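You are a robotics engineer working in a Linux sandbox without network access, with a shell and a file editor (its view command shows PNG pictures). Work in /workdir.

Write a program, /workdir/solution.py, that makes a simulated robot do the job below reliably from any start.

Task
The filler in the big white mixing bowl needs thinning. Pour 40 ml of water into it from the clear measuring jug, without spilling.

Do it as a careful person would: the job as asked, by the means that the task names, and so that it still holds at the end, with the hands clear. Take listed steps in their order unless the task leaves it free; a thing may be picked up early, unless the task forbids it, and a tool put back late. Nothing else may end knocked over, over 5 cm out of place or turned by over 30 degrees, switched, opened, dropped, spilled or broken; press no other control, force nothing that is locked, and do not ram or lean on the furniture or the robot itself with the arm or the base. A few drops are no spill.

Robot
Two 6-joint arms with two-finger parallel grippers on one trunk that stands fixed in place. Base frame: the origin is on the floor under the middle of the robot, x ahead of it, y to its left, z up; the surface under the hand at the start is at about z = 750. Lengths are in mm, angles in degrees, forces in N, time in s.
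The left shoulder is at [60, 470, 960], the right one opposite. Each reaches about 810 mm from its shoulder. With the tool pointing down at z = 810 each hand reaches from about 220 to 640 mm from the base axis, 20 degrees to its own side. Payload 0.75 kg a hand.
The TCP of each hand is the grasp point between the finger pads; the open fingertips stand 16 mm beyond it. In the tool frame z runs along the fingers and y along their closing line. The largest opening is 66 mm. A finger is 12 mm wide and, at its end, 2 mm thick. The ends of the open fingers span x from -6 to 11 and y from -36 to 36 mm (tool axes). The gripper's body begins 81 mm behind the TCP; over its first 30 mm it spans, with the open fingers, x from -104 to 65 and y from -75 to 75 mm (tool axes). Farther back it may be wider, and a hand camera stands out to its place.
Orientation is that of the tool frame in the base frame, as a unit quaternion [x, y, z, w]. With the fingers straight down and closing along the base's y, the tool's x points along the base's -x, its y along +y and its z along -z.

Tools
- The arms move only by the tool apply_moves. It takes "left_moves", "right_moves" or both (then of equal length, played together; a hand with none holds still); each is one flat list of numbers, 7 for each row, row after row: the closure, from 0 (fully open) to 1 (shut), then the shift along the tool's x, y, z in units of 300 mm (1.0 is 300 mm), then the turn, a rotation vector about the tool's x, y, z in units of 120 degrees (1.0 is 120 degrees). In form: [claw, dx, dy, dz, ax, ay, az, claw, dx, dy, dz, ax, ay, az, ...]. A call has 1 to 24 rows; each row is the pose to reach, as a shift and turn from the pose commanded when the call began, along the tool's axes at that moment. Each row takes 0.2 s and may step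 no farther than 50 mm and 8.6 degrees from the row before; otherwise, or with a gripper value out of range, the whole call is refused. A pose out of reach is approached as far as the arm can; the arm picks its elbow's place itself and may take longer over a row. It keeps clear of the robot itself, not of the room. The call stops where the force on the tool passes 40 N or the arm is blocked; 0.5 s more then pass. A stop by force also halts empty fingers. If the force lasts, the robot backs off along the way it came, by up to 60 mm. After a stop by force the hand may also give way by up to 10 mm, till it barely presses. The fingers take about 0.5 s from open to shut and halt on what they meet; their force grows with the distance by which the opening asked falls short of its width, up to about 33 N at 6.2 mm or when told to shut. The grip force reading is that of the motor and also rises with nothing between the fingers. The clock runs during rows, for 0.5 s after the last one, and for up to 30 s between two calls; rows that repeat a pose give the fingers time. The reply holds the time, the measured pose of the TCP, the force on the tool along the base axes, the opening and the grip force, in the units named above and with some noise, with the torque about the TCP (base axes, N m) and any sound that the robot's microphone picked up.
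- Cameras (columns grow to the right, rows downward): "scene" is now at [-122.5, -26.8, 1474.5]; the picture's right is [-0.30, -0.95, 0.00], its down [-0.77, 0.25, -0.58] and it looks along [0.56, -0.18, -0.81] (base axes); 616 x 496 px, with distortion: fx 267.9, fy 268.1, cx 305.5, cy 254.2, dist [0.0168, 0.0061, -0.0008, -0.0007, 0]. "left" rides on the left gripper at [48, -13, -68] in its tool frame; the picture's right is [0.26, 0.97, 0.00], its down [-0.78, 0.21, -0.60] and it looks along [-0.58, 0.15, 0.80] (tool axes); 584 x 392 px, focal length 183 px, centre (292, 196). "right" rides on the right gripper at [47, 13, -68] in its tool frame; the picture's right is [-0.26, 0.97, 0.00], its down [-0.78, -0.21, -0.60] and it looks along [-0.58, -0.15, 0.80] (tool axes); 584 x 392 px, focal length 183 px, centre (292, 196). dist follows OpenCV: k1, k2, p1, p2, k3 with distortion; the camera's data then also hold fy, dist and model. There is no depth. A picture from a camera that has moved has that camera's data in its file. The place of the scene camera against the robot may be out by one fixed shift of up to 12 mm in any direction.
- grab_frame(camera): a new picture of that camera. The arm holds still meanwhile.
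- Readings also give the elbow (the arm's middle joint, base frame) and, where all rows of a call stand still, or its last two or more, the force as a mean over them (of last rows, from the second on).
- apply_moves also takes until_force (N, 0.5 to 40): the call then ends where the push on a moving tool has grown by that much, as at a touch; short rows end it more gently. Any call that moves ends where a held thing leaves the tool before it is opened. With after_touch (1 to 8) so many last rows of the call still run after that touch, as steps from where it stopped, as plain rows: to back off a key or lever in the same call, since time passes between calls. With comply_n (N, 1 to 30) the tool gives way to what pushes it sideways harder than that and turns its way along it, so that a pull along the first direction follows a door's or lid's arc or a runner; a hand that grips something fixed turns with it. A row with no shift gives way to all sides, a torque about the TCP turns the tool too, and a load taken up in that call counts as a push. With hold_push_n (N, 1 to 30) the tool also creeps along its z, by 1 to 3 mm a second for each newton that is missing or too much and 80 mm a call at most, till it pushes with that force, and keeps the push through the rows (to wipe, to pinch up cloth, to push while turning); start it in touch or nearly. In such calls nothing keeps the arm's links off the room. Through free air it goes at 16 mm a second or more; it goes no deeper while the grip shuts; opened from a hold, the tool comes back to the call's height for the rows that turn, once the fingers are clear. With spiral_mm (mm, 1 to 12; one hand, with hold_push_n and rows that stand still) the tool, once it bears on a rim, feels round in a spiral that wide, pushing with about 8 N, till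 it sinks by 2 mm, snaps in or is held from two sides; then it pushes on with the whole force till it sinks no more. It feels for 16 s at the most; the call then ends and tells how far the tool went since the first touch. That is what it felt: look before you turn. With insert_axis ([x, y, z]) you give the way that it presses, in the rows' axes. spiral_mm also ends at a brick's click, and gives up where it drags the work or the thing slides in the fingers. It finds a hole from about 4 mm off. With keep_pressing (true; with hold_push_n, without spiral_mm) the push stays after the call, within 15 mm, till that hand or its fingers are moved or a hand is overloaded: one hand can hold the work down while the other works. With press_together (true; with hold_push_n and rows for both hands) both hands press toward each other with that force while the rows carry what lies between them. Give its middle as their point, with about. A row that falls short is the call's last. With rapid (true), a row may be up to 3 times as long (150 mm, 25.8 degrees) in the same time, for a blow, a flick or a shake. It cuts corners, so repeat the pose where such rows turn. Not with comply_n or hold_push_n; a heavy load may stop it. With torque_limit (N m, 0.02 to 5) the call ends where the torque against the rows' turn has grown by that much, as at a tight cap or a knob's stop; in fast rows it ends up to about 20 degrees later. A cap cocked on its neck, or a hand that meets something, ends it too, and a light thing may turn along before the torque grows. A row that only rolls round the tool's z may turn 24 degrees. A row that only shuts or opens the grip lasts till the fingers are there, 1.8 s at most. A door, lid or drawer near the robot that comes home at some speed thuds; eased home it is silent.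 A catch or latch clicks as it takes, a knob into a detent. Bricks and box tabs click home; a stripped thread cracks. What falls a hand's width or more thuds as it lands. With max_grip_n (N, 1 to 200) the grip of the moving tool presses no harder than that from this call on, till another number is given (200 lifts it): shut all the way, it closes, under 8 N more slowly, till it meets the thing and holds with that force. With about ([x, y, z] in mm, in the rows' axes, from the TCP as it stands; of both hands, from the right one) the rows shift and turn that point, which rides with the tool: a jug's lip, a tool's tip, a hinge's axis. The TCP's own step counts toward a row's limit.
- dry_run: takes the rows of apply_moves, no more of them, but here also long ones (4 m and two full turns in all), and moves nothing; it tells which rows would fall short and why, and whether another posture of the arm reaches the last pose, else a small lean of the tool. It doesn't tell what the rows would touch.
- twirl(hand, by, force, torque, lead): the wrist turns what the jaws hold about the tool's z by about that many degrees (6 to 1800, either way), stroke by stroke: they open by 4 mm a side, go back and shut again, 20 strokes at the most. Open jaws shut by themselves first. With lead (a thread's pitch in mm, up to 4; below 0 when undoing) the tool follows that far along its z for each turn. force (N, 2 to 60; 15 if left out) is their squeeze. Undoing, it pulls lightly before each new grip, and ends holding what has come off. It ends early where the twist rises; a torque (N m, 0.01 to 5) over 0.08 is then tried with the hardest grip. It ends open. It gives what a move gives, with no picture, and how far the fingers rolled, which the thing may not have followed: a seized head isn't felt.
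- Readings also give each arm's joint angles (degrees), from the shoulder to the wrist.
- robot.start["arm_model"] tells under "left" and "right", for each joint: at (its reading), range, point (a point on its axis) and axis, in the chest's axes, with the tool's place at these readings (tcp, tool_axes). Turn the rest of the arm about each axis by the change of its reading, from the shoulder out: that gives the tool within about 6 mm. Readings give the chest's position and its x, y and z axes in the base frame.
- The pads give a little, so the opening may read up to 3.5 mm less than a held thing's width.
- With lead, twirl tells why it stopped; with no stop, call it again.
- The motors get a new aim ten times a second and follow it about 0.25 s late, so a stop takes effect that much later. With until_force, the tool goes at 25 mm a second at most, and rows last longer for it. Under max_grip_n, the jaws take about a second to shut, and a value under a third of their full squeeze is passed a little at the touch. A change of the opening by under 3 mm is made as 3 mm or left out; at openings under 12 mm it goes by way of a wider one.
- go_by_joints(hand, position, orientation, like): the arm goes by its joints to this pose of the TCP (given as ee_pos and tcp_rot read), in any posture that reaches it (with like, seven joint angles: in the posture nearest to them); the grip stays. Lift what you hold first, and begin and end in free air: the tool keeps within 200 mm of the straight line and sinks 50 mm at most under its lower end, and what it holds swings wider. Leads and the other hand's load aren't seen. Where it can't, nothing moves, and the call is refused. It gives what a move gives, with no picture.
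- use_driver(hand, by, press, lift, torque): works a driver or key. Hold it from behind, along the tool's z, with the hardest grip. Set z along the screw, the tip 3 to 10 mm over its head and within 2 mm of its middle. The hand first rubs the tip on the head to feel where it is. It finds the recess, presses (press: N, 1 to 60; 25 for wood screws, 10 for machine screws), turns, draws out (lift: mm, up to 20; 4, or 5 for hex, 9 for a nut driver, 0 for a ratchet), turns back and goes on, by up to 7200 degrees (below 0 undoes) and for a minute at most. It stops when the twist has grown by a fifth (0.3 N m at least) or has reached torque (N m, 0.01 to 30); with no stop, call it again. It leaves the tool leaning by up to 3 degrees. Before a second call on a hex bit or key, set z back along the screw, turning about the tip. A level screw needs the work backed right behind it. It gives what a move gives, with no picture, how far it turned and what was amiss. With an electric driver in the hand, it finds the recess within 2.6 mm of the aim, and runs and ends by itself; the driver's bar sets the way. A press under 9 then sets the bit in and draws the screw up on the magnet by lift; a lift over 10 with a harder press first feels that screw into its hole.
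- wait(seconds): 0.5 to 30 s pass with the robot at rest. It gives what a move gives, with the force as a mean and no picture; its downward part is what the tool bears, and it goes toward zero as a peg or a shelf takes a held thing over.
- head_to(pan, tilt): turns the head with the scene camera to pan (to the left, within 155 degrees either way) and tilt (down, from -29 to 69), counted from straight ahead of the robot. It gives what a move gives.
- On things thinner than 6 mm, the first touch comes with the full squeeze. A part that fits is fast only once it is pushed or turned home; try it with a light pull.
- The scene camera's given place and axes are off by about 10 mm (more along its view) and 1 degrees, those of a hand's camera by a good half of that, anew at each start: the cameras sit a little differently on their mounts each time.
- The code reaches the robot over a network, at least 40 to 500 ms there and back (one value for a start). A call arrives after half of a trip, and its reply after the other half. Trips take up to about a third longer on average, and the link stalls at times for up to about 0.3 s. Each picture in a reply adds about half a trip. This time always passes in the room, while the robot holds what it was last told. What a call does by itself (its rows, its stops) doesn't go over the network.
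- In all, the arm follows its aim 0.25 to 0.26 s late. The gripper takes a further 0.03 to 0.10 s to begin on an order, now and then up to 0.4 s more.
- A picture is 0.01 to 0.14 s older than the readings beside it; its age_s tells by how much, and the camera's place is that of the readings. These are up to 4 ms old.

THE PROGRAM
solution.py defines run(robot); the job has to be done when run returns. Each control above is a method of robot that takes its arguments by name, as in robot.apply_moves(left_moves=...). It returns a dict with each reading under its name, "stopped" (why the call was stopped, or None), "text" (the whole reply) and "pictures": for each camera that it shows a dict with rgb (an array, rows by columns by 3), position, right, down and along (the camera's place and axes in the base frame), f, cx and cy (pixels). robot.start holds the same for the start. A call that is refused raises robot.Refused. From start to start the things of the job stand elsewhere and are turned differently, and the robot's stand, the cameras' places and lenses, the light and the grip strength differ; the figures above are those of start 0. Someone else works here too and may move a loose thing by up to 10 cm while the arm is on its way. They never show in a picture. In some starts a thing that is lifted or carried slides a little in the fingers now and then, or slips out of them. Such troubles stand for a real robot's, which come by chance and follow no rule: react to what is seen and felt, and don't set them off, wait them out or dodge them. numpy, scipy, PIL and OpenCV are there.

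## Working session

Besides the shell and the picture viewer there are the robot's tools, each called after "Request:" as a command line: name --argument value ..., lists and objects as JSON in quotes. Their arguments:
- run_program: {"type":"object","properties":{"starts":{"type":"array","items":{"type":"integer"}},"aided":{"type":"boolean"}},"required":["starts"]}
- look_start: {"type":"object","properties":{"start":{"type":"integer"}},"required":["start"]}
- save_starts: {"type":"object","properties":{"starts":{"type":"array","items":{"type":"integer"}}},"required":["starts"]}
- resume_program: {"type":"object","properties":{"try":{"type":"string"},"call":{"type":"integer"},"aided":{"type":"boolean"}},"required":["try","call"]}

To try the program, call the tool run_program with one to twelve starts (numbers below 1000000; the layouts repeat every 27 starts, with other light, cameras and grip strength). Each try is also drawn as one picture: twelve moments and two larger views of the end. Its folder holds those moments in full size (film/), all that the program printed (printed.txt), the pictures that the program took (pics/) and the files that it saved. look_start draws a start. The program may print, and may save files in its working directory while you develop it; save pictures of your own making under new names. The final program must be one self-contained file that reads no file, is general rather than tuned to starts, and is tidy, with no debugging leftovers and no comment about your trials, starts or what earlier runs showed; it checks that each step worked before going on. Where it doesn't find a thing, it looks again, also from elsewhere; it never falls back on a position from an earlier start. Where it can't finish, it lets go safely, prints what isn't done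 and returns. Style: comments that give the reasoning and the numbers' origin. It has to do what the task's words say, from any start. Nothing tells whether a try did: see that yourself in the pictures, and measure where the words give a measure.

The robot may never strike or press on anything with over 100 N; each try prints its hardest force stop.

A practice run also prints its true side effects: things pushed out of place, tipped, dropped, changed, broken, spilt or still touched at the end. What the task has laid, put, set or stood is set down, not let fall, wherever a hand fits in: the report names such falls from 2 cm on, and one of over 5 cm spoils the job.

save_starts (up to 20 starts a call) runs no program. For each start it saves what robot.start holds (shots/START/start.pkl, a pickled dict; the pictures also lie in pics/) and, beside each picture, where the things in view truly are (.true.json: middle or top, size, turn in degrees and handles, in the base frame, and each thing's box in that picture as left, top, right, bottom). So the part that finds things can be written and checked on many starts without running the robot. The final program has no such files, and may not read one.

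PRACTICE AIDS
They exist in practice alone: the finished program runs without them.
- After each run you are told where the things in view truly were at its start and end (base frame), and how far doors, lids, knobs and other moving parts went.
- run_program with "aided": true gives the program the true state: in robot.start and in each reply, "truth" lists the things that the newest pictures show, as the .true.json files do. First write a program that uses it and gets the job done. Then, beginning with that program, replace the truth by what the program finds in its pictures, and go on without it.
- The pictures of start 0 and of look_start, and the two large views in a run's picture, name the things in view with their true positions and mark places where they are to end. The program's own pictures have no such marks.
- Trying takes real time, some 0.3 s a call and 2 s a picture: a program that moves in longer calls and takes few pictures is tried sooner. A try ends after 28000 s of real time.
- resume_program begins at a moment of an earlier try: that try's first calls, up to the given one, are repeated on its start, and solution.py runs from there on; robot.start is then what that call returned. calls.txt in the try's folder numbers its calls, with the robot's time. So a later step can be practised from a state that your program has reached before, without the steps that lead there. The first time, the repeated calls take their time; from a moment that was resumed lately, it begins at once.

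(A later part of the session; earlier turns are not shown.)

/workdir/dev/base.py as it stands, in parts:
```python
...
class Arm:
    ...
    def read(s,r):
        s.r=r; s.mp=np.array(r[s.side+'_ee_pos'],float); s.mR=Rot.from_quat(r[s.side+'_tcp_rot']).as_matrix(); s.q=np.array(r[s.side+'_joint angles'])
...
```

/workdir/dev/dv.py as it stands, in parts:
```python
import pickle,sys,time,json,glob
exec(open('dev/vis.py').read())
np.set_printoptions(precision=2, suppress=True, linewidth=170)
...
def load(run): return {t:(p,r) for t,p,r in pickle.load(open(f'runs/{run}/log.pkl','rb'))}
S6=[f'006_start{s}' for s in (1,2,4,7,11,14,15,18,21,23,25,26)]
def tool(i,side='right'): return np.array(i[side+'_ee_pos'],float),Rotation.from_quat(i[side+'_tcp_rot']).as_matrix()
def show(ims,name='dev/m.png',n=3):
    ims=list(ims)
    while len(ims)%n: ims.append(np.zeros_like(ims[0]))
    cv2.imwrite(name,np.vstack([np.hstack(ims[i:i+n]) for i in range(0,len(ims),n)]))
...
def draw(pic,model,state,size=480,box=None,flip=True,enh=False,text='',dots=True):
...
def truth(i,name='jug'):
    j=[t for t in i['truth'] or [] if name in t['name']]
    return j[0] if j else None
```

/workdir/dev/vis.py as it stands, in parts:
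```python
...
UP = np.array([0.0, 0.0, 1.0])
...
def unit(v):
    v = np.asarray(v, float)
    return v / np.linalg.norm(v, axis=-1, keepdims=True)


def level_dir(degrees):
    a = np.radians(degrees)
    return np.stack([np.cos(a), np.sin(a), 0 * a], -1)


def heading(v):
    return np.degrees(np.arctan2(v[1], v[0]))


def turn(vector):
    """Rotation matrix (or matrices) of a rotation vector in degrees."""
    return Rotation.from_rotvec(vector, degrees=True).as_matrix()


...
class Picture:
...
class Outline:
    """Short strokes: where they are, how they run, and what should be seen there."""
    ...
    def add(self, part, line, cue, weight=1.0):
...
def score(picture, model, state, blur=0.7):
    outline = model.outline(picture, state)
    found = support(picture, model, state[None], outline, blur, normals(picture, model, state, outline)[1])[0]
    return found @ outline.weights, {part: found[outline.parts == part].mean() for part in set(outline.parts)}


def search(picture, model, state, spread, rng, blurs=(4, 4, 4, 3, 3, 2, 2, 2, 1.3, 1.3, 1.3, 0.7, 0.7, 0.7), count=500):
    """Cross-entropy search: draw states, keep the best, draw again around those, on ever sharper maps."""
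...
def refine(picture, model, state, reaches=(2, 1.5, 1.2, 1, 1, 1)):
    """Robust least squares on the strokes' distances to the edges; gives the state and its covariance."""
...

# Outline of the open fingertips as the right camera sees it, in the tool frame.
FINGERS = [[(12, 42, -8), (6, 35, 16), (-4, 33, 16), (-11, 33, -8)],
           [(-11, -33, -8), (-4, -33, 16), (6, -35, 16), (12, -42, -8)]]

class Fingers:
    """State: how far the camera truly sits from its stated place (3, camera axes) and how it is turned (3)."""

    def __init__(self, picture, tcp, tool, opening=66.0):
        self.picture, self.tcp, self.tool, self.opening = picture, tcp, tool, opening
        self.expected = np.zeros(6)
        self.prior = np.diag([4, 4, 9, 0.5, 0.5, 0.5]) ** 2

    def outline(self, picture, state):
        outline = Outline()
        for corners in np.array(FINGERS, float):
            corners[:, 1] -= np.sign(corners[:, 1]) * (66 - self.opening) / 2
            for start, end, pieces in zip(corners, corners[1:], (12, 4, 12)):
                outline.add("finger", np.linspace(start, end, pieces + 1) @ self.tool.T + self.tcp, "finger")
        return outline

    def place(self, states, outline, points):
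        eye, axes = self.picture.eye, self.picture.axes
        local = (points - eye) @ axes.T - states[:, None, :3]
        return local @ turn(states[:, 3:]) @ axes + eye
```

View /workdir/dev/m.png

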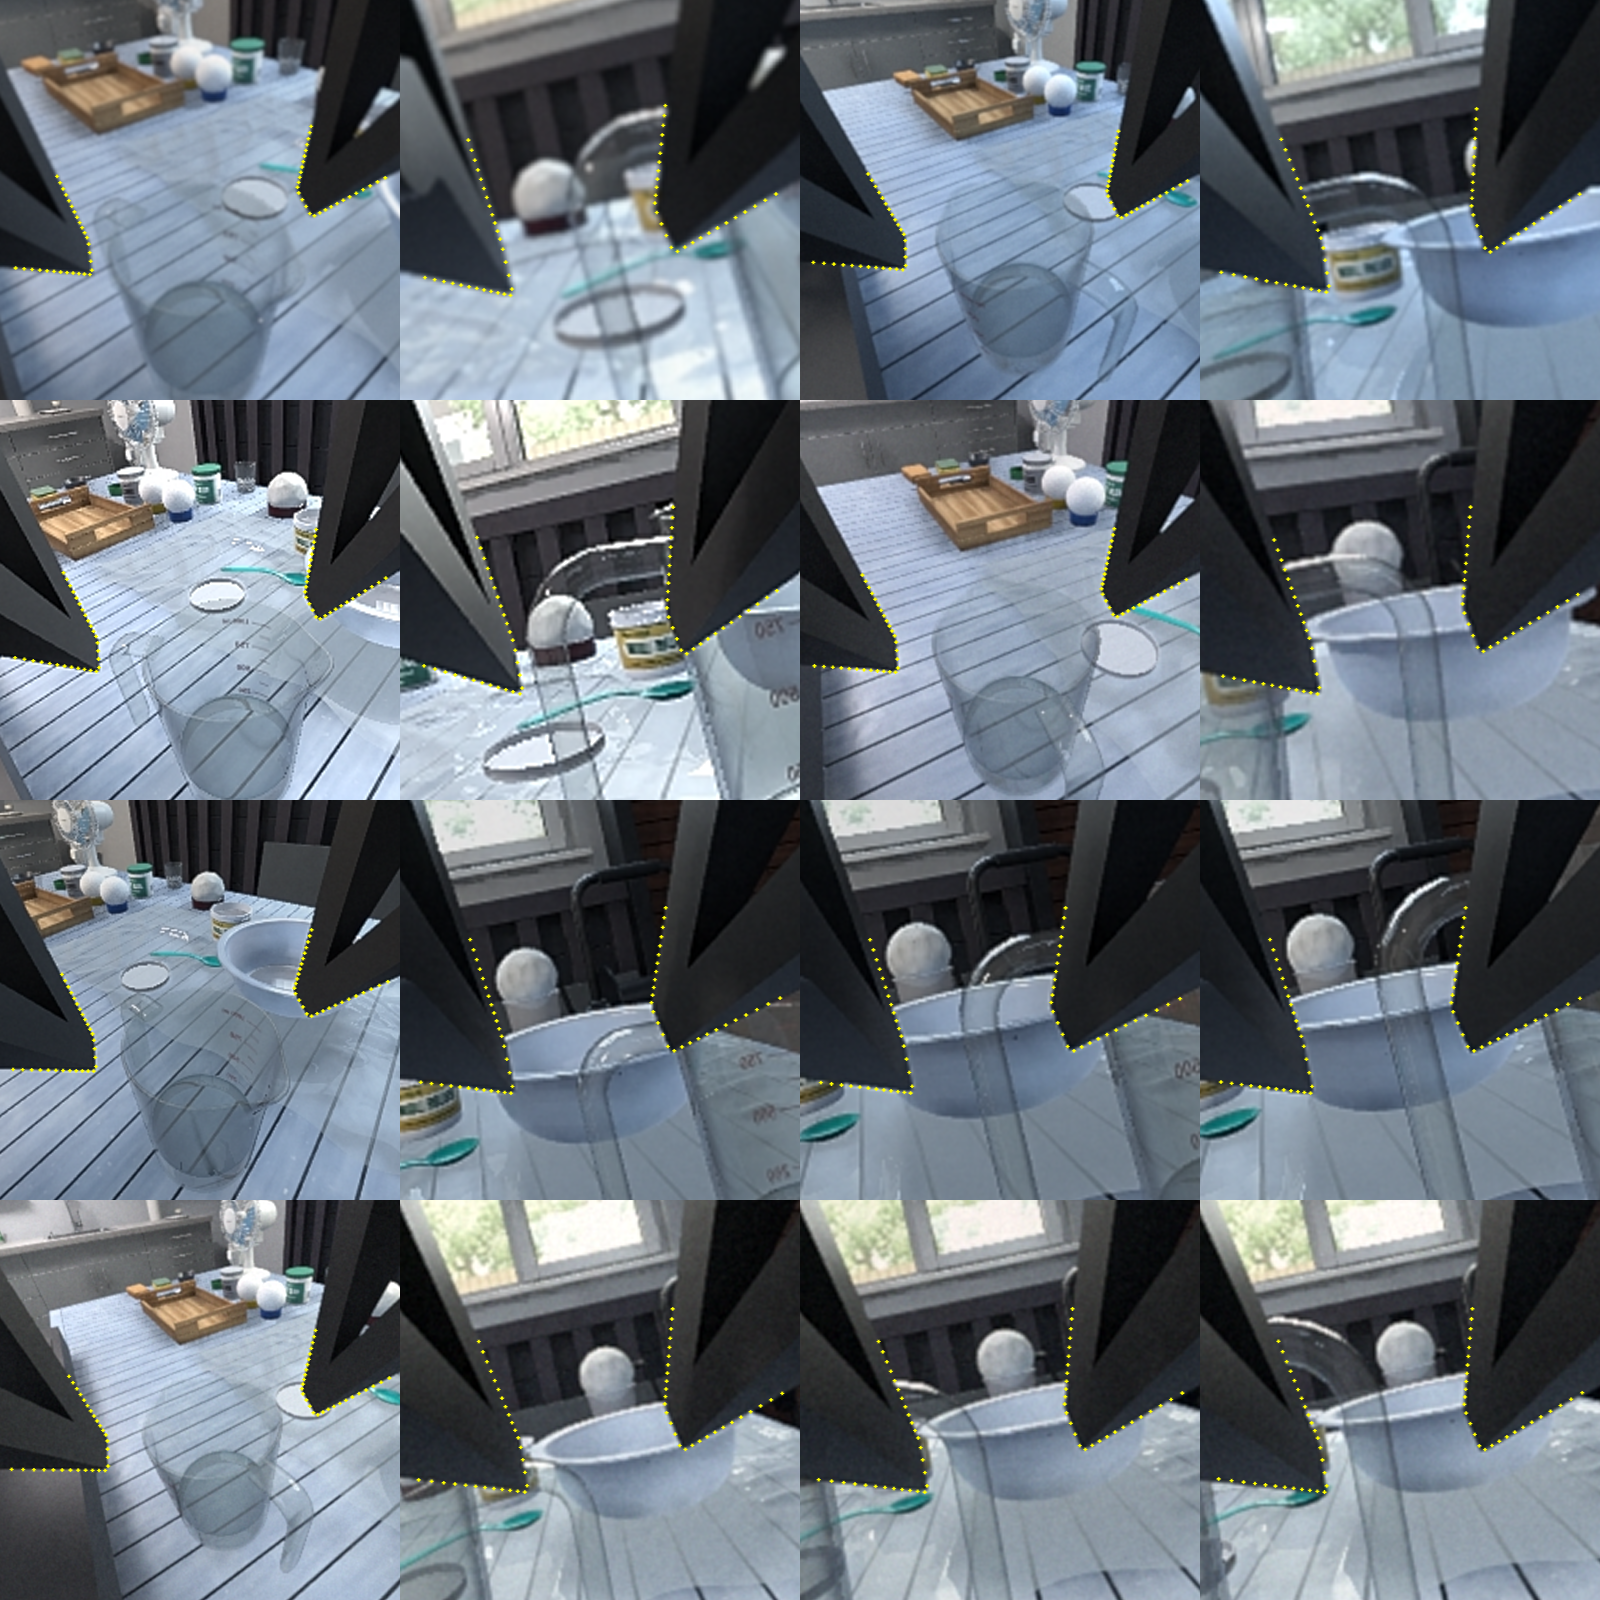

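```bash
cd /workdir; python - <<'E'
s=open('dev/vis.py').read()
a=s.index('# Outline of the open fingertips'); b=s.index('class Fingers')
s=s[:a]+'''# Outline of one open fingertip as the hand camera sees it, in the tool frame; the other is its mirror image.
FINGERTIP = np.array([(13.3, 44.6, -8), (9, 33, 15.6), (-1.5, 33, 15.6), (-8.5, 34.6, -8)])


'''+s[b:]
s=s.replace("for corners in np.array(FINGERS, float):","for corners in (FINGERTIP.copy(), FINGERTIP[::-1] * [1, -1, 1]):")
s=s.replace("return found @ outline.weights, {part: found[outline.parts == part].mean() for part in set(outline.parts)}","return float(found @ outline.weights), {str(part): round(float(found[outline.parts == part].mean()),2) for part in sorted(set(outline.parts))}")
s+='''

SH = dict(r0=49.0, r1=59.7, wall=2.0, floor=3.0, rb=46.5, sp=11.9, spw=25., a0=66.3, a1=83.9, b1=75.8,
          z1=18.8, z2=34.7, z3=50.5, z4=65.6, z5=80.0, z6=94.0, z7=107.6, z8=120.9, ha=5., hb=10., hp=2.5,
          hx0=-60., hz0=131., hx1=-72., hz1=131., hx2=-81., hz2=128.5, hx3=-88., hz3=122., hx4=-92., hz4=113., hx5=-92.5, hz5=100., hx6=-90., hz6=42., tail=36.)
HEIGHT = 145.0
PIVOT = np.array([0, 0, 60.0])


def radius(z):
    return SH["r0"] + (SH["r1"] - SH["r0"]) * z / HEIGHT


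def on_wall(angle, z, inset=0.0):
    angle, z = np.broadcast_arrays(angle, z)
    return level_dir(angle) * (radius(z) - inset)[:, None] + z[:, None] * UP


def spout(angle):
    w = np.clip(1 - np.abs((angle + 180) % 360 - 180) / SH["spw"], 0, 1)
    return SH["sp"] * w * w * (3 - 2 * w)


def resample(corners, pieces):
    corners = np.asarray(corners, float)
    return np.vstack([np.linspace(a, b, n, endpoint=False) for a, b, n in zip(corners, corners[1:], pieces)] + [corners[-1:]])


class Jug:
    """State: place of PIVOT (3), turn from the expected axes (3), water level on the axis, its slope in degrees (2)."""

    def __init__(self, picture, base, axes, level, spread, looks, camera_turn=0.0):
        self.axes, self.looks = axes, looks
        self.expected = np.r_[base + axes @ PIVOT, 0, 0, 0, level, 0, 0]
        lever = np.zeros((9, 3))
        lever[:3] = np.cross(np.eye(3), self.expected[:3] - picture.eye).T * np.radians(1)
        lever[3:6] = np.eye(3)
        self.prior = np.diag(spread) ** 2 + camera_turn ** 2 * lever @ lever.T

    def pose(self, state):
        axes = turn(state[3:6]) @ self.axes
        return state[:3] - axes @ PIVOT, axes

    def place(self, states, outline, points):
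        afloat = np.char.startswith(outline.parts, "water")
        local = np.repeat((points - PIVOT)[None], len(states), 0)
        local[:, afloat, 2] += states[:, 6:7] + np.tan(np.radians(states[:, 7:9])) @ points[afloat, :2].T
        return local @ (turn(states[:, 3:6]) @ self.axes).transpose(0, 2, 1) + states[:, None, :3]

    def outline(self, picture, state):
        base, axes = self.pose(state)
        eye = (picture.eye - base) @ axes
        facing = heading(eye)
        half = np.degrees(np.arccos(np.clip(radius(eye[2]) / np.hypot(*eye[:2]), -0.9, 0.95)))
        near = facing + np.linspace(-half, half, 25)
        far = facing + np.linspace(half, 360 - half, 31)
        whole = np.r_[near, far[1:]]
        z = np.linspace(4, 140, 21)
        surface = state[6] + radius(state[6]) * level_dir(whole)[:, :2] @ np.tan(np.radians(state[7:9]))
        water = on_wall(whole, surface, SH["wall"]) * [1, 1, 0]
        rim = on_wall(whole, HEIGHT, -spout(whole))
        lines = {"side": [on_wall(facing + half, z), on_wall(facing - half, z[::-1])],
                 "water1": [water[:25]], "water2": [water[24:]],
                 "floor": [level_dir(near) * SH["rb"] + SH["floor"] * UP],
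                 "rim1": [rim[:25][::-1]], "rim2": [rim[24:]]}
        beak = np.linspace(-24, 24, 9)
        lines["spout"] = [on_wall(beak, HEIGHT, -spout(beak))]
        path = resample([(SH[f"hx{i}"], 0, SH[f"hz{i}"]) for i in range(7)], (2, 2, 2, 2, 2, 10))
        run = unit(np.gradient(path, axis=0))
        out = np.cross(run, [0, 1, 0])
        side = unit(np.cross(run, eye - path))
        u, v, p = SH["ha"] * (side * out).sum(1), SH["hb"] * side[:, 1], SH["hp"]
        q = p / (p - 1)
        size = (np.abs(u) ** q + np.abs(v) ** q) ** (1 / q)
        bulge = (SH["ha"] * np.sign(u) * np.abs(u / size) ** (q - 1))[:, None] * out
        bulge[:, 1] += SH["hb"] * np.sign(v) * np.abs(v / size) ** (q - 1)
        tip = path[-1] + run[-1] * (SH["hz6"] - SH["tail"])
        lines["handle"] = [path + bulge, (path - bulge)[::-1],
                           [path[-1] + bulge[-1], tip + 0.6 * bulge[-1], tip - 0.6 * bulge[-1], path[-1] - bulge[-1]]]
        marks = [SH[f"z{i}"] for i in range(1, 9)]
        lines["ticks"] = [on_wall(np.linspace(SH["a0"], SH["a1" if i % 2 else "b1"], 7 if i % 2 else 4), z) for i, z in enumerate(marks)]
        lines["figures"] = [on_wall(np.linspace(88, 104, 5), z) for z in marks[1::2]]
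        outline = Outline()
        for part, cue, weight in self.looks:
            for line in lines[part]:
                outline.add(part, line, cue, weight)
        return outline


ABOVE = [("side", "dark", 1), ("water1", "dark", 0.7), ("water2", "dark", 1), ("floor", "dark", 1), ("rim1", "dark", 0.5), ("rim2", "dark", 0.5)]
FACING = [("handle", "dark", 1), ("spout", "line", 1), ("ticks", "red", 0.5), ("figures", "red", 1)]


def calibrated(data, mount):
    picture = Picture(data)
    picture.eye = picture.eye + mount[:3] @ picture.axes
    picture.axes = turn(mount[3:]).T @ picture.axes
    return picture
'''
open('dev/vis.py','w').write(s)
E
cat >> dev/dv.py <<'E'
def jaxes(spout,tilt=0): return turn(UP*spout)@turn([0,tilt,0])
def jtruth(i):
    j=truth(i); R=jaxes(j['yaw']+180); return np.array(j['centre'])-R@[-11.5,0,72.5],R
def mount(p,i,rng):
    pic=Picture(p); m=Fingers(pic,*tool(i),i['right_gripper_width'])
    return refine(pic,m,search(pic,m,m.expected,m.prior,rng,blurs=(8,8,6,6,4,4,3,3,2,2,1.3,1.3)),(3,2,1,1))[0]
E
cat > dev/h3.py <<'E'
exec(open('dev/dv.py').read())
rng=np.random.default_rng(0); ims=[]; out={}
for run in S6:
    p,i=load(run)['over']; mt=mount(p,i,rng); pic=calibrated(p,mt); t=time.time()
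    m=Jug(pic,*jtruth(i),35,[6,6,4,.3,.3,3,8,.05,.05],ABOVE+FACING,2.5)
    s=search(pic,m,m.expected,m.prior,rng,blurs=(6,6,4,4,4,3,3,2,2,2,1.3,1.3,1.3,.7,.7)); s2,c=refine(pic,m,s)
    print(run[9:],(s2-m.expected)[:7].round(1),*score(pic,m,s2),round(time.time()-t,1)); ims.append(draw(pic,m,s2,enh=True)); out[run]=(mt,m.pose(s2),s2[6])
pickle.dump(out,open('dev/over.pkl','wb'))
show(ims,n=4)
E
python dev/h3.py
```

```text
1 [ -6.8 -14.2  -3.1  -1.6   2.8   1.3   6.9] 66.06272649960262 {'figures': 0.01, 'floor': 0.52, 'handle': 0.18, 'rim1': 0.14, 'rim2': 0.28, 'side': 0.46, 'spout': 0.18, 'ticks': -0.0, 'water1': 0.44, 'water2': 0.41} 0.6
2 [-7.3 -0.4 -1.5 -0.1  2.5  2.3  5.7] 60.87696300948532 {'figures': 0.17, 'floor': 0.41, 'handle': 0.11, 'rim1': 0.14, 'rim2': 0.33, 'side': 0.42, 'spout': 0.22, 'ticks': 0.0, 'water1': 0.48, 'water2': 0.34} 0.5
4 [  1.9 -14.3  -3.9  -2.9   1.1   0.8   6.5] 54.806751302583805 {'figures': -0.01, 'floor': 0.55, 'handle': 0.1, 'rim1': 0.19, 'rim2': 0.23, 'side': 0.4, 'spout': 0.17, 'ticks': -0.01, 'water1': 0.33, 'water2': 0.3} 0.6
7 [ -2.  -11.5  -3.7  -1.6   3.5  -3.6   2.5] 56.123997166374494 {'figures': 0.0, 'floor': 0.6, 'handle': 0.11, 'rim1': 0.12, 'rim2': 0.32, 'side': 0.41, 'spout': 0.22, 'ticks': -0.0, 'water1': 0.19, 'water2': 0.32} 0.5
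11 [  1.  -16.9  -8.4  -4.    1.3  -1.8   0.9] 65.9172532424534 {'figures': 0.03, 'floor': 0.65, 'handle': 0.12, 'rim1': 0.07, 'rim2': 0.32, 'side': 0.49, 'spout': 0.04, 'ticks': -0.01, 'water1': 0.54, 'water2': 0.33} 0.5
14 [ 2.6  1.7  3.4 -1.1 -1.8  4.1  5.6] 54.8312624592578 {'figures': 0.18, 'floor': 0.52, 'handle': 0.04, 'rim1': 0.18, 'rim2': 0.25, 'side': 0.35, 'spout': 0.11, 'ticks': 0.01, 'water1': 0.27, 'water2': 0.41} 0.5
15 [-13.7 -11.2  -5.1   1.3   5.5  -3.1   6.4] 48.94205355849427 {'figures': 0.07, 'floor': 0.35, 'handle': 0.1, 'rim1': 0.02, 'rim2': 0.23, 'side': 0.32, 'spout': 0.18, 'ticks': 0.0, 'water1': 0.36, 'water2': 0.36} 0.5
18 [-1.7 -3.4 -0.4 -2.1 -0.1  3.2  6. ] 55.83107821346299 {'figures': 0.06, 'floor': 0.42, 'handle': 0.12, 'rim1': 0.1, 'rim2': 0.28, 'side': 0.37, 'spout': 0.16, 'ticks': 0.03, 'water1': 0.35, 'water2': 0.39} 0.5
21 [ -1.8 -11.8  -1.6  -1.3   1.5   1.2  -1.5] 48.96434413168637 {'figures': 0.06, 'floor': 0.31, 'handle': 0.09, 'rim1': 0.17, 'rim2': 0.3, 'side': 0.46, 'spout': 0.08, 'ticks': 0.0, 'water1': 0.17, 'water2': 0.28} 0.7
23 [ -2.9 -13.9  -7.3  -3.3   2.1   1.4   0.6] 57.368932962678194 {'figures': 0.17, 'floor': 0.42, 'handle': 0.14, 'rim1': 0.07, 'rim2': 0.32, 'side': 0.44, 'spout': 0.22, 'ticks': -0.0, 'water1': 0.29, 'water2': 0.28} 0.4
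25 [ -9.7 -11.9  -4.7  -0.7   3.3   0.6   4.3] 47.69630678212907 {'figures': 0.0, 'floor': 0.4, 'handle': 0.1, 'rim1': 0.01, 'rim2': 0.26, 'side': 0.36, 'spout': 0.04, 'ticks': -0.01, 'water1': 0.4, 'water2': 0.28} 0.5
26 [ 0.8  1.4  0.6 -1.4 -0.6  1.6  6.7] 62.07719986714061 {'figures': 0.02, 'floor': 0.59, 'handle': 0.12, 'rim1': 0.13, 'rim2': 0.27, 'side': 0.45, 'spout': 0.25, 'ticks': 0.02, 'water1': 0.4, 'water2': 0.32} 0.5
```

View /workdir/dev/m.png

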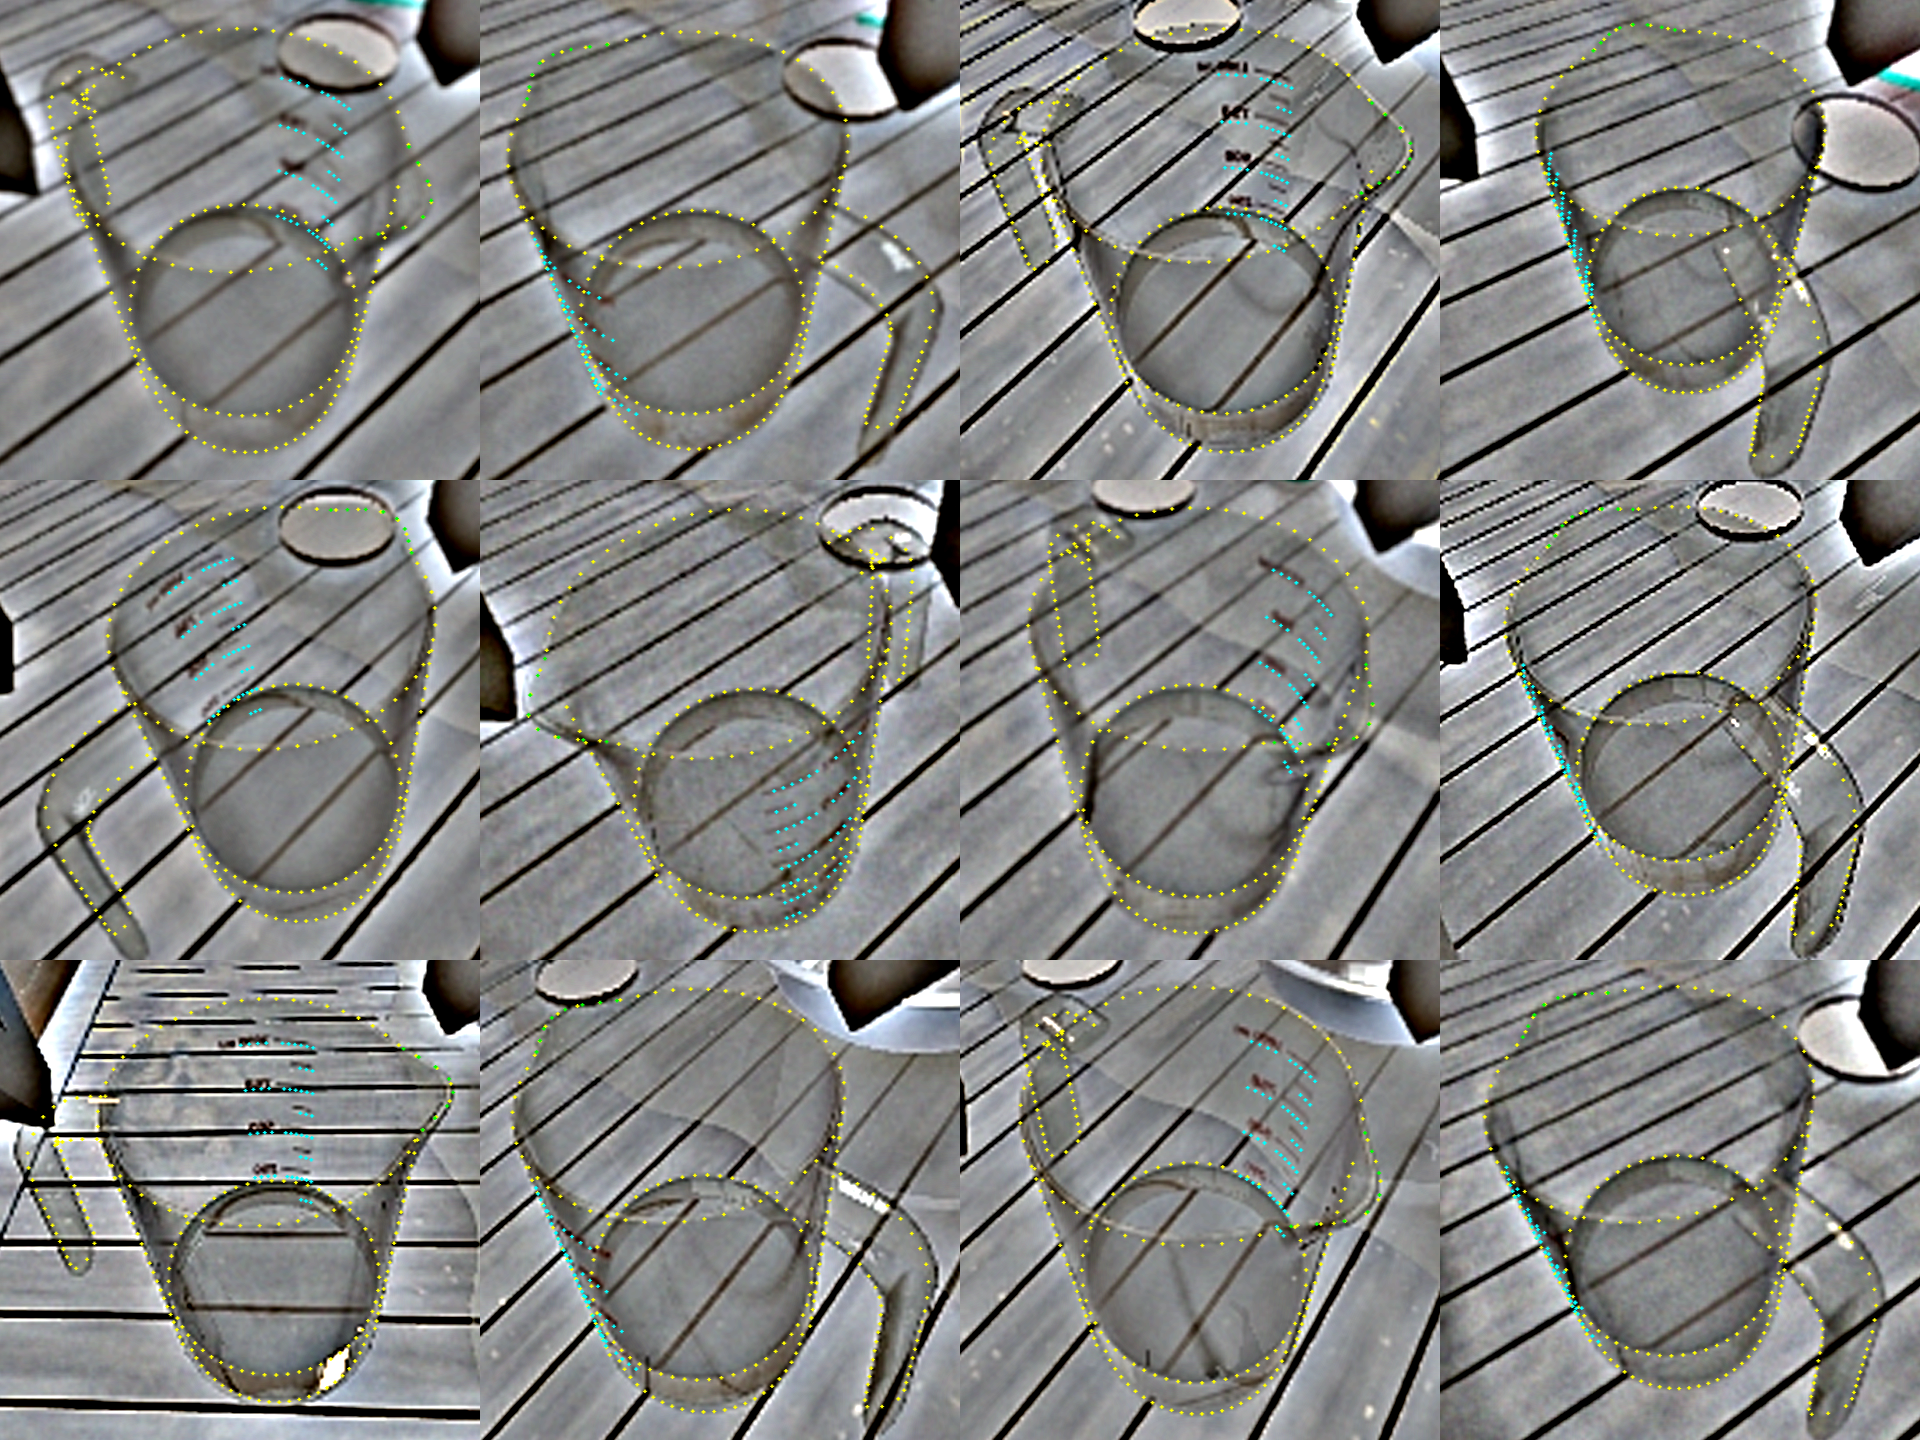

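```bash
cd /workdir; sed -i 's/hx6=-90., hz6=42., tail=36./hx6=-88.5, hz6=32., tail=27./' dev/vis.py; cat >> dev/vis.py <<'E'


BESIDE = [("side", "dark", 1), ("water1", "line", 0.5), ("water2", "line", 0.5), ("water1", "blue", 0.5), ("floor", "line", 0.5),
          ("handle", "dark", 1.5), ("handle", "line", 1), ("ticks", "red", 0.5), ("figures", "red", 0.5)]
HELD = [("side", "dark", 0.5), ("water1", "blue", 1), ("water2", "blue", 0.7), ("water2", "line", 0.3), ("floor", "line", 0.5), ("floor", "tint", 0.5),
        ("ticks", "red", 1)]
E
cat > dev/h4.py <<'E'
exec(open('dev/dv.py').read())
rng=np.random.default_rng(0); ims={}; out={}
ov=pickle.load(open('dev/over.pkl','rb'))
for run in S6:
    mt,pose,lev=ov[run]
    for tag,spread,ct in (('p110',[10,10,10,.3,.3,3,3,.05,.05],2.5),('p60',[3,3,3,.5,.5,1,1,.05,.05],.5),('p35',[2,2,2,.5,.5,1,1,.05,.05],.5)):
        p,i=load(run)[tag]; pic=calibrated(p,mt)
        m=Jug(pic,*pose,lev,spread,BESIDE,ct)
        s=search(pic,m,m.expected,m.prior,rng,blurs=(8,8,6,6,4,4,4,3,3,2,2,2,1.3,1.3,1.3,.7,.7)); s2,c=refine(pic,m,s)
        pose,lev=m.pose(s2),s2[6]; P,R=tool(i); sc,parts=score(pic,m,s2)
        print(run[9:],tag,(s2-m.expected)[:7].round(1),'bar',(R.T@(pose[0]+pose[1]@[-91.5,0,100]-P)).round(1),round(sc),parts['handle'],parts['side'],parts['figures']); ims[run,tag]=draw(pic,m,s2,enh=True); out[run,tag]=(mt,pose,lev)
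pickle.dump(out,open('dev/pre.pkl','wb'))
show([ims[r,'p110'] for r in S6],n=4);show([ims[r,'p35'] for r in S6],'dev/m2.png',n=4)
E
python dev/h4.py
```

```text
1 p110 [14.8 -0.7 11.4  0.1 -2.6 -0.6 -1.5] bar [ -4.6 -14.6 108.2] 36 0.16 0.29 0.0
1 p60 [-0.7  3.1  4.4  0.5 -0.3  0.3 -0. ] bar [-12.6 -10.   53.7] 34 0.18 0.2 0.05
1 p35 [ 0.3  1.2  0.5  0.4  0.3 -0.5 -0.3] bar [-15.   -9.8  29. ] 30 0.18 0.15 0.01
2 p110 [ 10.8 -13.    0.1   0.1  -0.5  -2.   -0.3] bar [  1.8 -13.7 112.1] 38 0.27 0.08 0.07
2 p60 [ 4.1  1.6  0.9 -0.3 -0.1 -0.4 -0.1] bar [ -5.1 -10.   65.5] 37 0.26 0.08 0.03
2 p35 [-4.  -0.1  2.6  0.1  0.2 -0.3 -0.3] bar [-3.5 -9.9 36.3] 32 0.25 0.05 -0.02
4 p110 [-0.1 18.7 19.6  3.  -1.   3.8 -4.8] bar [-5.9  3.8 99.3] 43 0.21 0.27 0.07
4 p60 [-0.3  0.5 -2.1  0.4  0.4 -0.3 -0.7] bar [-10.9   7.2  50. ] 36 0.18 0.19 0.09
4 p35 [-0.1  0.2  1.7  0.  -0.2  0.   0.1] bar [-11.7   6.5  25.3] 32 0.17 0.17 -0.01
7 p110 [ 8.3  3.9 12.4  3.3 -0.9  1.4  0.6] bar [ -5.5  -8.5 111.7] 42 0.24 0.23 0.06
7 p60 [ 0.7  0.8 -0.3 -0.2 -0.2 -0.4 -0.5] bar [-8.  -9.  60.5] 32 0.2 0.15 0.02
7 p35 [-3.8  1.7  5.7  1.1 -0.4 -0.6  0.3] bar [-7.9 -8.  29.7] 33 0.24 0.15 -0.02
11 p110 [-8.9 23.2 15.9  5.  -2.7  4.  -1.3] bar [ -3.5   8.5 111. ] 51 0.23 0.39 0.11
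11 p60 [ 1.8  1.9  0.6  0.   0.2  0.3 -0.3] bar [-9.1  4.1 60.5] 43 0.22 0.3 0.08
11 p35 [ 1.4  1.  -0.3  0.1  0.1  0.2 -0.2] bar [-8.4  2.8 36.5] 40 0.21 0.29 0.09
14 p110 [-10.  -21.8  -6.3  -2.6   0.8   1.    0.9] bar [  9.4  10.4 103.8] 38 0.22 0.25 0.03
14 p60 [-0.9  4.2 -1.   0.1 -0.2  0.3  0.1] bar [ 3.1  7.  58.6] 32 0.17 0.23 0.05
14 p35 [ 0.4  2.4  0.  -0.2  0.   0.5 -0.3] bar [ 1.8  8.7 36.5] 32 0.19 0.2 0.0
15 p110 [  0.4 -11.9 -12.6   1.2  -2.4  -0.4   1.9] bar [ 17.  -27.6 119. ] 41 0.23 0.26 0.0
15 p60 [ 3.3  2.6  7.5  0.5 -0.4  0.   0.1] bar [  6.5 -21.6  65.6] 39 0.21 0.24 0.15
15 p35 [ 1.7  1.6  0.7  0.3 -0.2 -0.3 -0.1] bar [  3.6 -20.   40.7] 24 0.17 0.01 0.14
18 p110 [-2.1  5.6  5.9 -0.   0.4  0.5 -1.1] bar [ -5.8   1.9 106.8] 34 0.21 0.14 0.09
18 p60 [ 0.7 -0.3 -1.4 -0.1  0.2  0.5 -0.2] bar [-6.1  0.5 59.8] 26 0.19 0.01 0.06
18 p35 [-4.8  1.7  1.5 -0.3  0.2 -0.7 -0.2] bar [-3.2  1.2 29. ] 33 0.2 0.2 -0.0
21 p110 [ 7.4 -2.6 11.7 -0.4 -1.   1.7 -4.1] bar [  2.2 -12.1  98.2] 47 0.25 0.28 0.03
21 p60 [-0.1  2.4 -1.   0.3  0.4 -0.5  0.3] bar [ -3.2 -12.7  49.8] 37 0.17 0.23 0.03
21 p35 [ 0.1  0.7 -1.1  0.1  0.1 -0.6  0. ] bar [ -3.4 -11.5  26.5] 39 0.18 0.22 0.13
23 p110 [12.2  8.2 18.6  2.1 -3.2 -1.7 -1.8] bar [-13.   -5.4 109.3] 40 0.21 0.27 0.1
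23 p60 [-1.   1.1 -3.  -0.4  0.3  0.4 -0.9] bar [-16.1  -0.3  60.8] 30 0.16 0.17 0.03
23 p35 [-4.3  1.7  1.2 -0.4  0.2  0.1 -0.6] bar [-14.4   0.4  31.5] 30 0.2 0.11 0.13
25 p110 [ 5.   1.4 14.   1.5 -1.3  0.9 -2.2] bar [ -3.1 -11.9 101. ] 39 0.21 0.25 0.08
25 p60 [ 2.3  1.4 -0.2  0.1 -0.3  0.1 -0.1] bar [-8.1 -6.4 50.3] 36 0.21 0.23 0.03
25 p35 [ 0.9  0.6 -2.7 -0.   0.1 -1.6 -0.1] bar [-5.9 -9.8 30. ] 25 0.19 0.01 0.05
26 p110 [-18.   -0.    8.6  -0.    0.7   2.7  -2.1] bar [-1.8  4.5 95.4] 40 0.25 0.26 -0.0
26 p60 [ 3.1  0.  -3.2 -0.2  0.1 -0.2 -0.1] bar [-4.   6.8 50.8] 40 0.27 0.21 0.0
26 p35 [ 1.6  0.1 -1.9 -0.2  0.3  0.  -0.1] bar [-3.8  5.9 28.3] 37 0.25 0.17 0.0
```

View /workdir/dev/m.png

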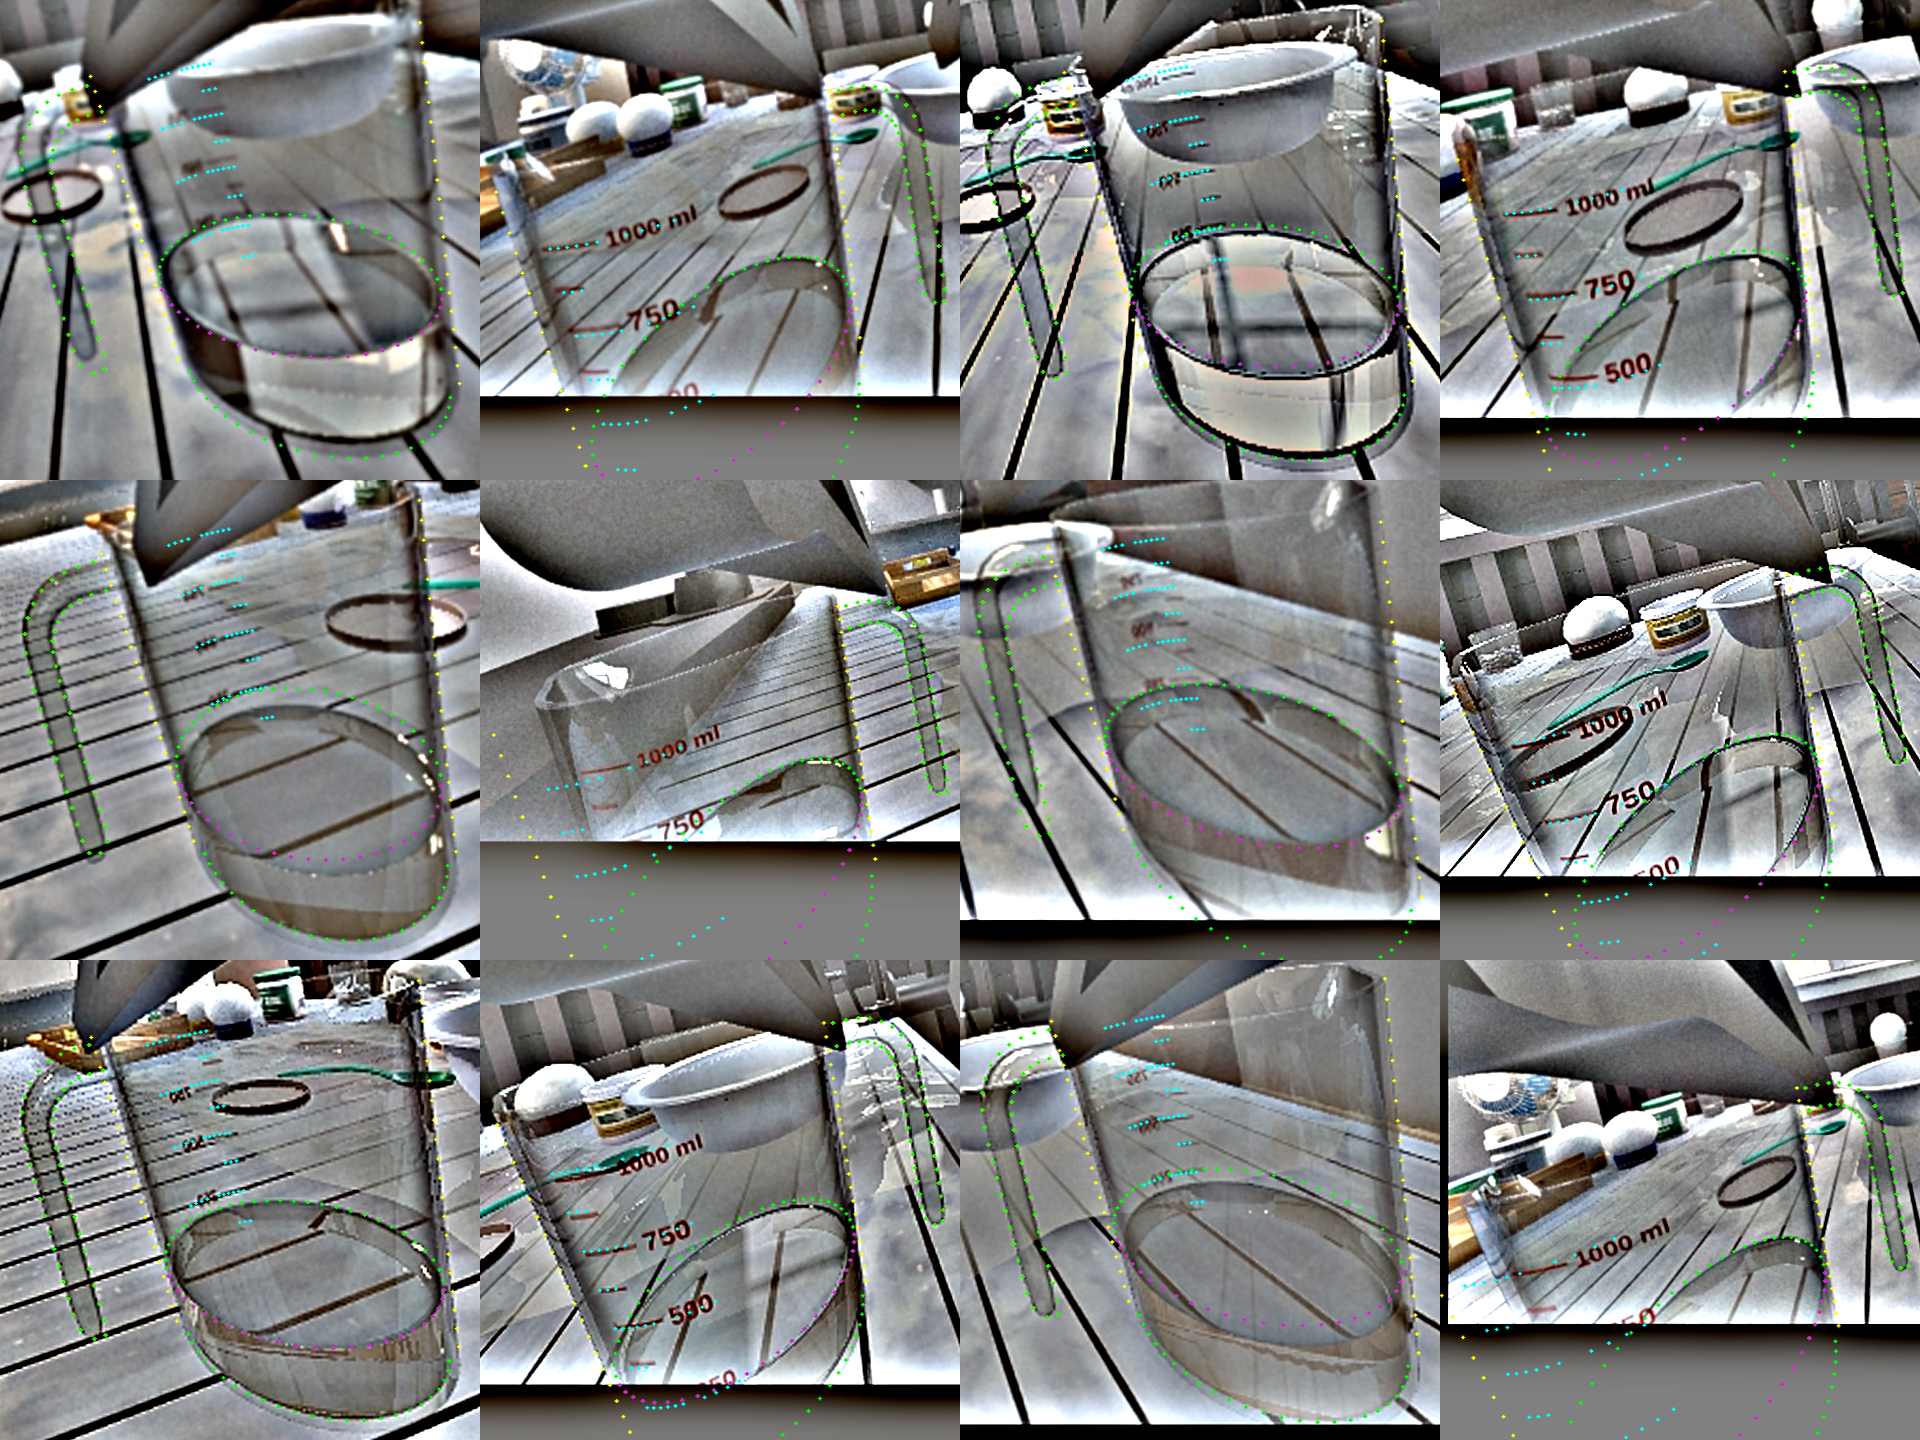

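```bash
cd /workdir; python - <<'E'
s=open('dev/vis.py').read()
s=s.replace('''                 "rim1": [rim''','''                 "base": [level_dir(near) * SH["rc"] + SH["zc"] * UP],
                 "rim1": [rim''').replace("rb=46.5,","rb=46.5, rc=48., zc=0.3,")
s=s.replace('("floor", "dark", 1), ("rim1"','("base", "dark", 1), ("rim1"')
open('dev/vis.py','w').write(s)
E
cat > dev/h5.py <<'E'
exec(open('dev/dv.py').read())
rng=np.random.default_rng(0); ims=[]; out={}
V=[('005_start0',t) for t in 'abcdefij']+[('007_start0','m0'),('007_start0','m1'),('009_start0','m0'),('009_start0','m1')]
for run,tag in V:
    p,i=load(run)[tag]; pic=Picture(p)
    m=Jug(pic,*jtruth(i),37,[8,8,8,2,2,3,3,2,2],HELD+[('figures','red',1),('rim1','line',.5),('rim2','line',.5)],3)
    best=None
    for k in range(3):
        s=search(pic,m,m.expected,m.prior,rng,blurs=(8,8,6,6,4,4,4,3,3,3,2,2,2,1.3,1.3,1.3,.7,.7)); s2,c=refine(pic,m,s); sc=score(pic,m,s2)
        if best is None or sc[0]>best[0][0]: best=sc,s2
    sc,s2=best
    print(run[:3],tag,(s2-m.expected).round(1),round(sc[0]),list(sc[1].values())); ims.append(draw(pic,m,s2,enh=True)); out[run,tag]=(np.zeros(6),m.pose(s2),s2[6],s2[7:])
pickle.dump(out,open('dev/held.pkl','wb'))
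show(ims,n=4)
E
python dev/h5.py
```

```text
005 a [ 0.8 -2.7  0.3 -1.4  0.   0.5  1.1  0.  -0.3] 31 [0.44, 0.46, 0.12, 0.13, 0.33, 0.34, -0.28, -0.01]
005 b [-0.  -2.1 -0.2 -1.1  0.   0.  -2.  -0.1  0.5] 34 [0.42, 0.46, 0.33, 0.28, 0.23, 0.44, -0.42, 0.01]
005 c [ 1.1 -3.6  1.8 -2.  -0.4  0.2 -2.8  0.7  0.7] 41 [0.39, 0.43, 0.29, 0.16, 0.26, 0.39, -0.13, 0.13]
005 d [-0.9 -2.  -2.7  0.4 -1.3  0.7 -1.2 -0.6 -0.1] 42 [0.36, 0.39, 0.2, 0.02, 0.27, 0.46, 0.02, 0.13]
005 e [-1.7 -3.2  0.  -1.  -0.3  0.5 -1.4 -0.2  1.9] 43 [0.26, 0.4, 0.05, 0.2, 0.28, 0.56, 0.04, 0.07]
005 f [-0.7 -3.8 -2.3  1.  -0.2  0.3 -3.5 -0.6  1.1] 30 [0.34, 0.49, 0.18, 0.01, 0.24, 0.44, -0.41, -0.0]
005 i [ 0.8 -2.6 -1.4 -1.9 -0.3  0.3 -1.4 -0.5  0.4] 32 [0.46, 0.48, 0.31, 0.16, 0.25, 0.42, -0.38, -0.02]
005 j [-2.2 -6.8  1.2 -2.4  0.  -0.7 -2.2 -0.3  0.4] 19 [0.41, 0.41, 0.12, 0.13, 0.19, 0.18, -0.23, -0.08]
007 m0 [-0.5 -2.8 -1.1 -1.   0.4 -0.   3.4 -0.6  0.4] 39 [0.19, 0.28, 0.2, 0.03, 0.28, 0.53, 0.09, 0.0]
007 m1 [-0.9 -2.9 -2.3 -0.5  2.6  0.4  3.9 -0.7  0.1] 40 [0.21, 0.39, 0.24, 0.01, 0.25, 0.49, 0.09, 0.03]
009 m0 [ 0.7 -2.5 -0.8 -0.7  0.4  0.4  3.   0.2  0.5] 44 [0.23, 0.4, 0.24, 0.1, 0.26, 0.52, 0.11, 0.02]
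009 m1 [ 0.7 -1.2 -0.9 -1.   0.4  0.4  3.7  0.3 -0.2] 47 [0.33, 0.46, 0.22, 0.12, 0.32, 0.44, 0.11, 0.05]
```

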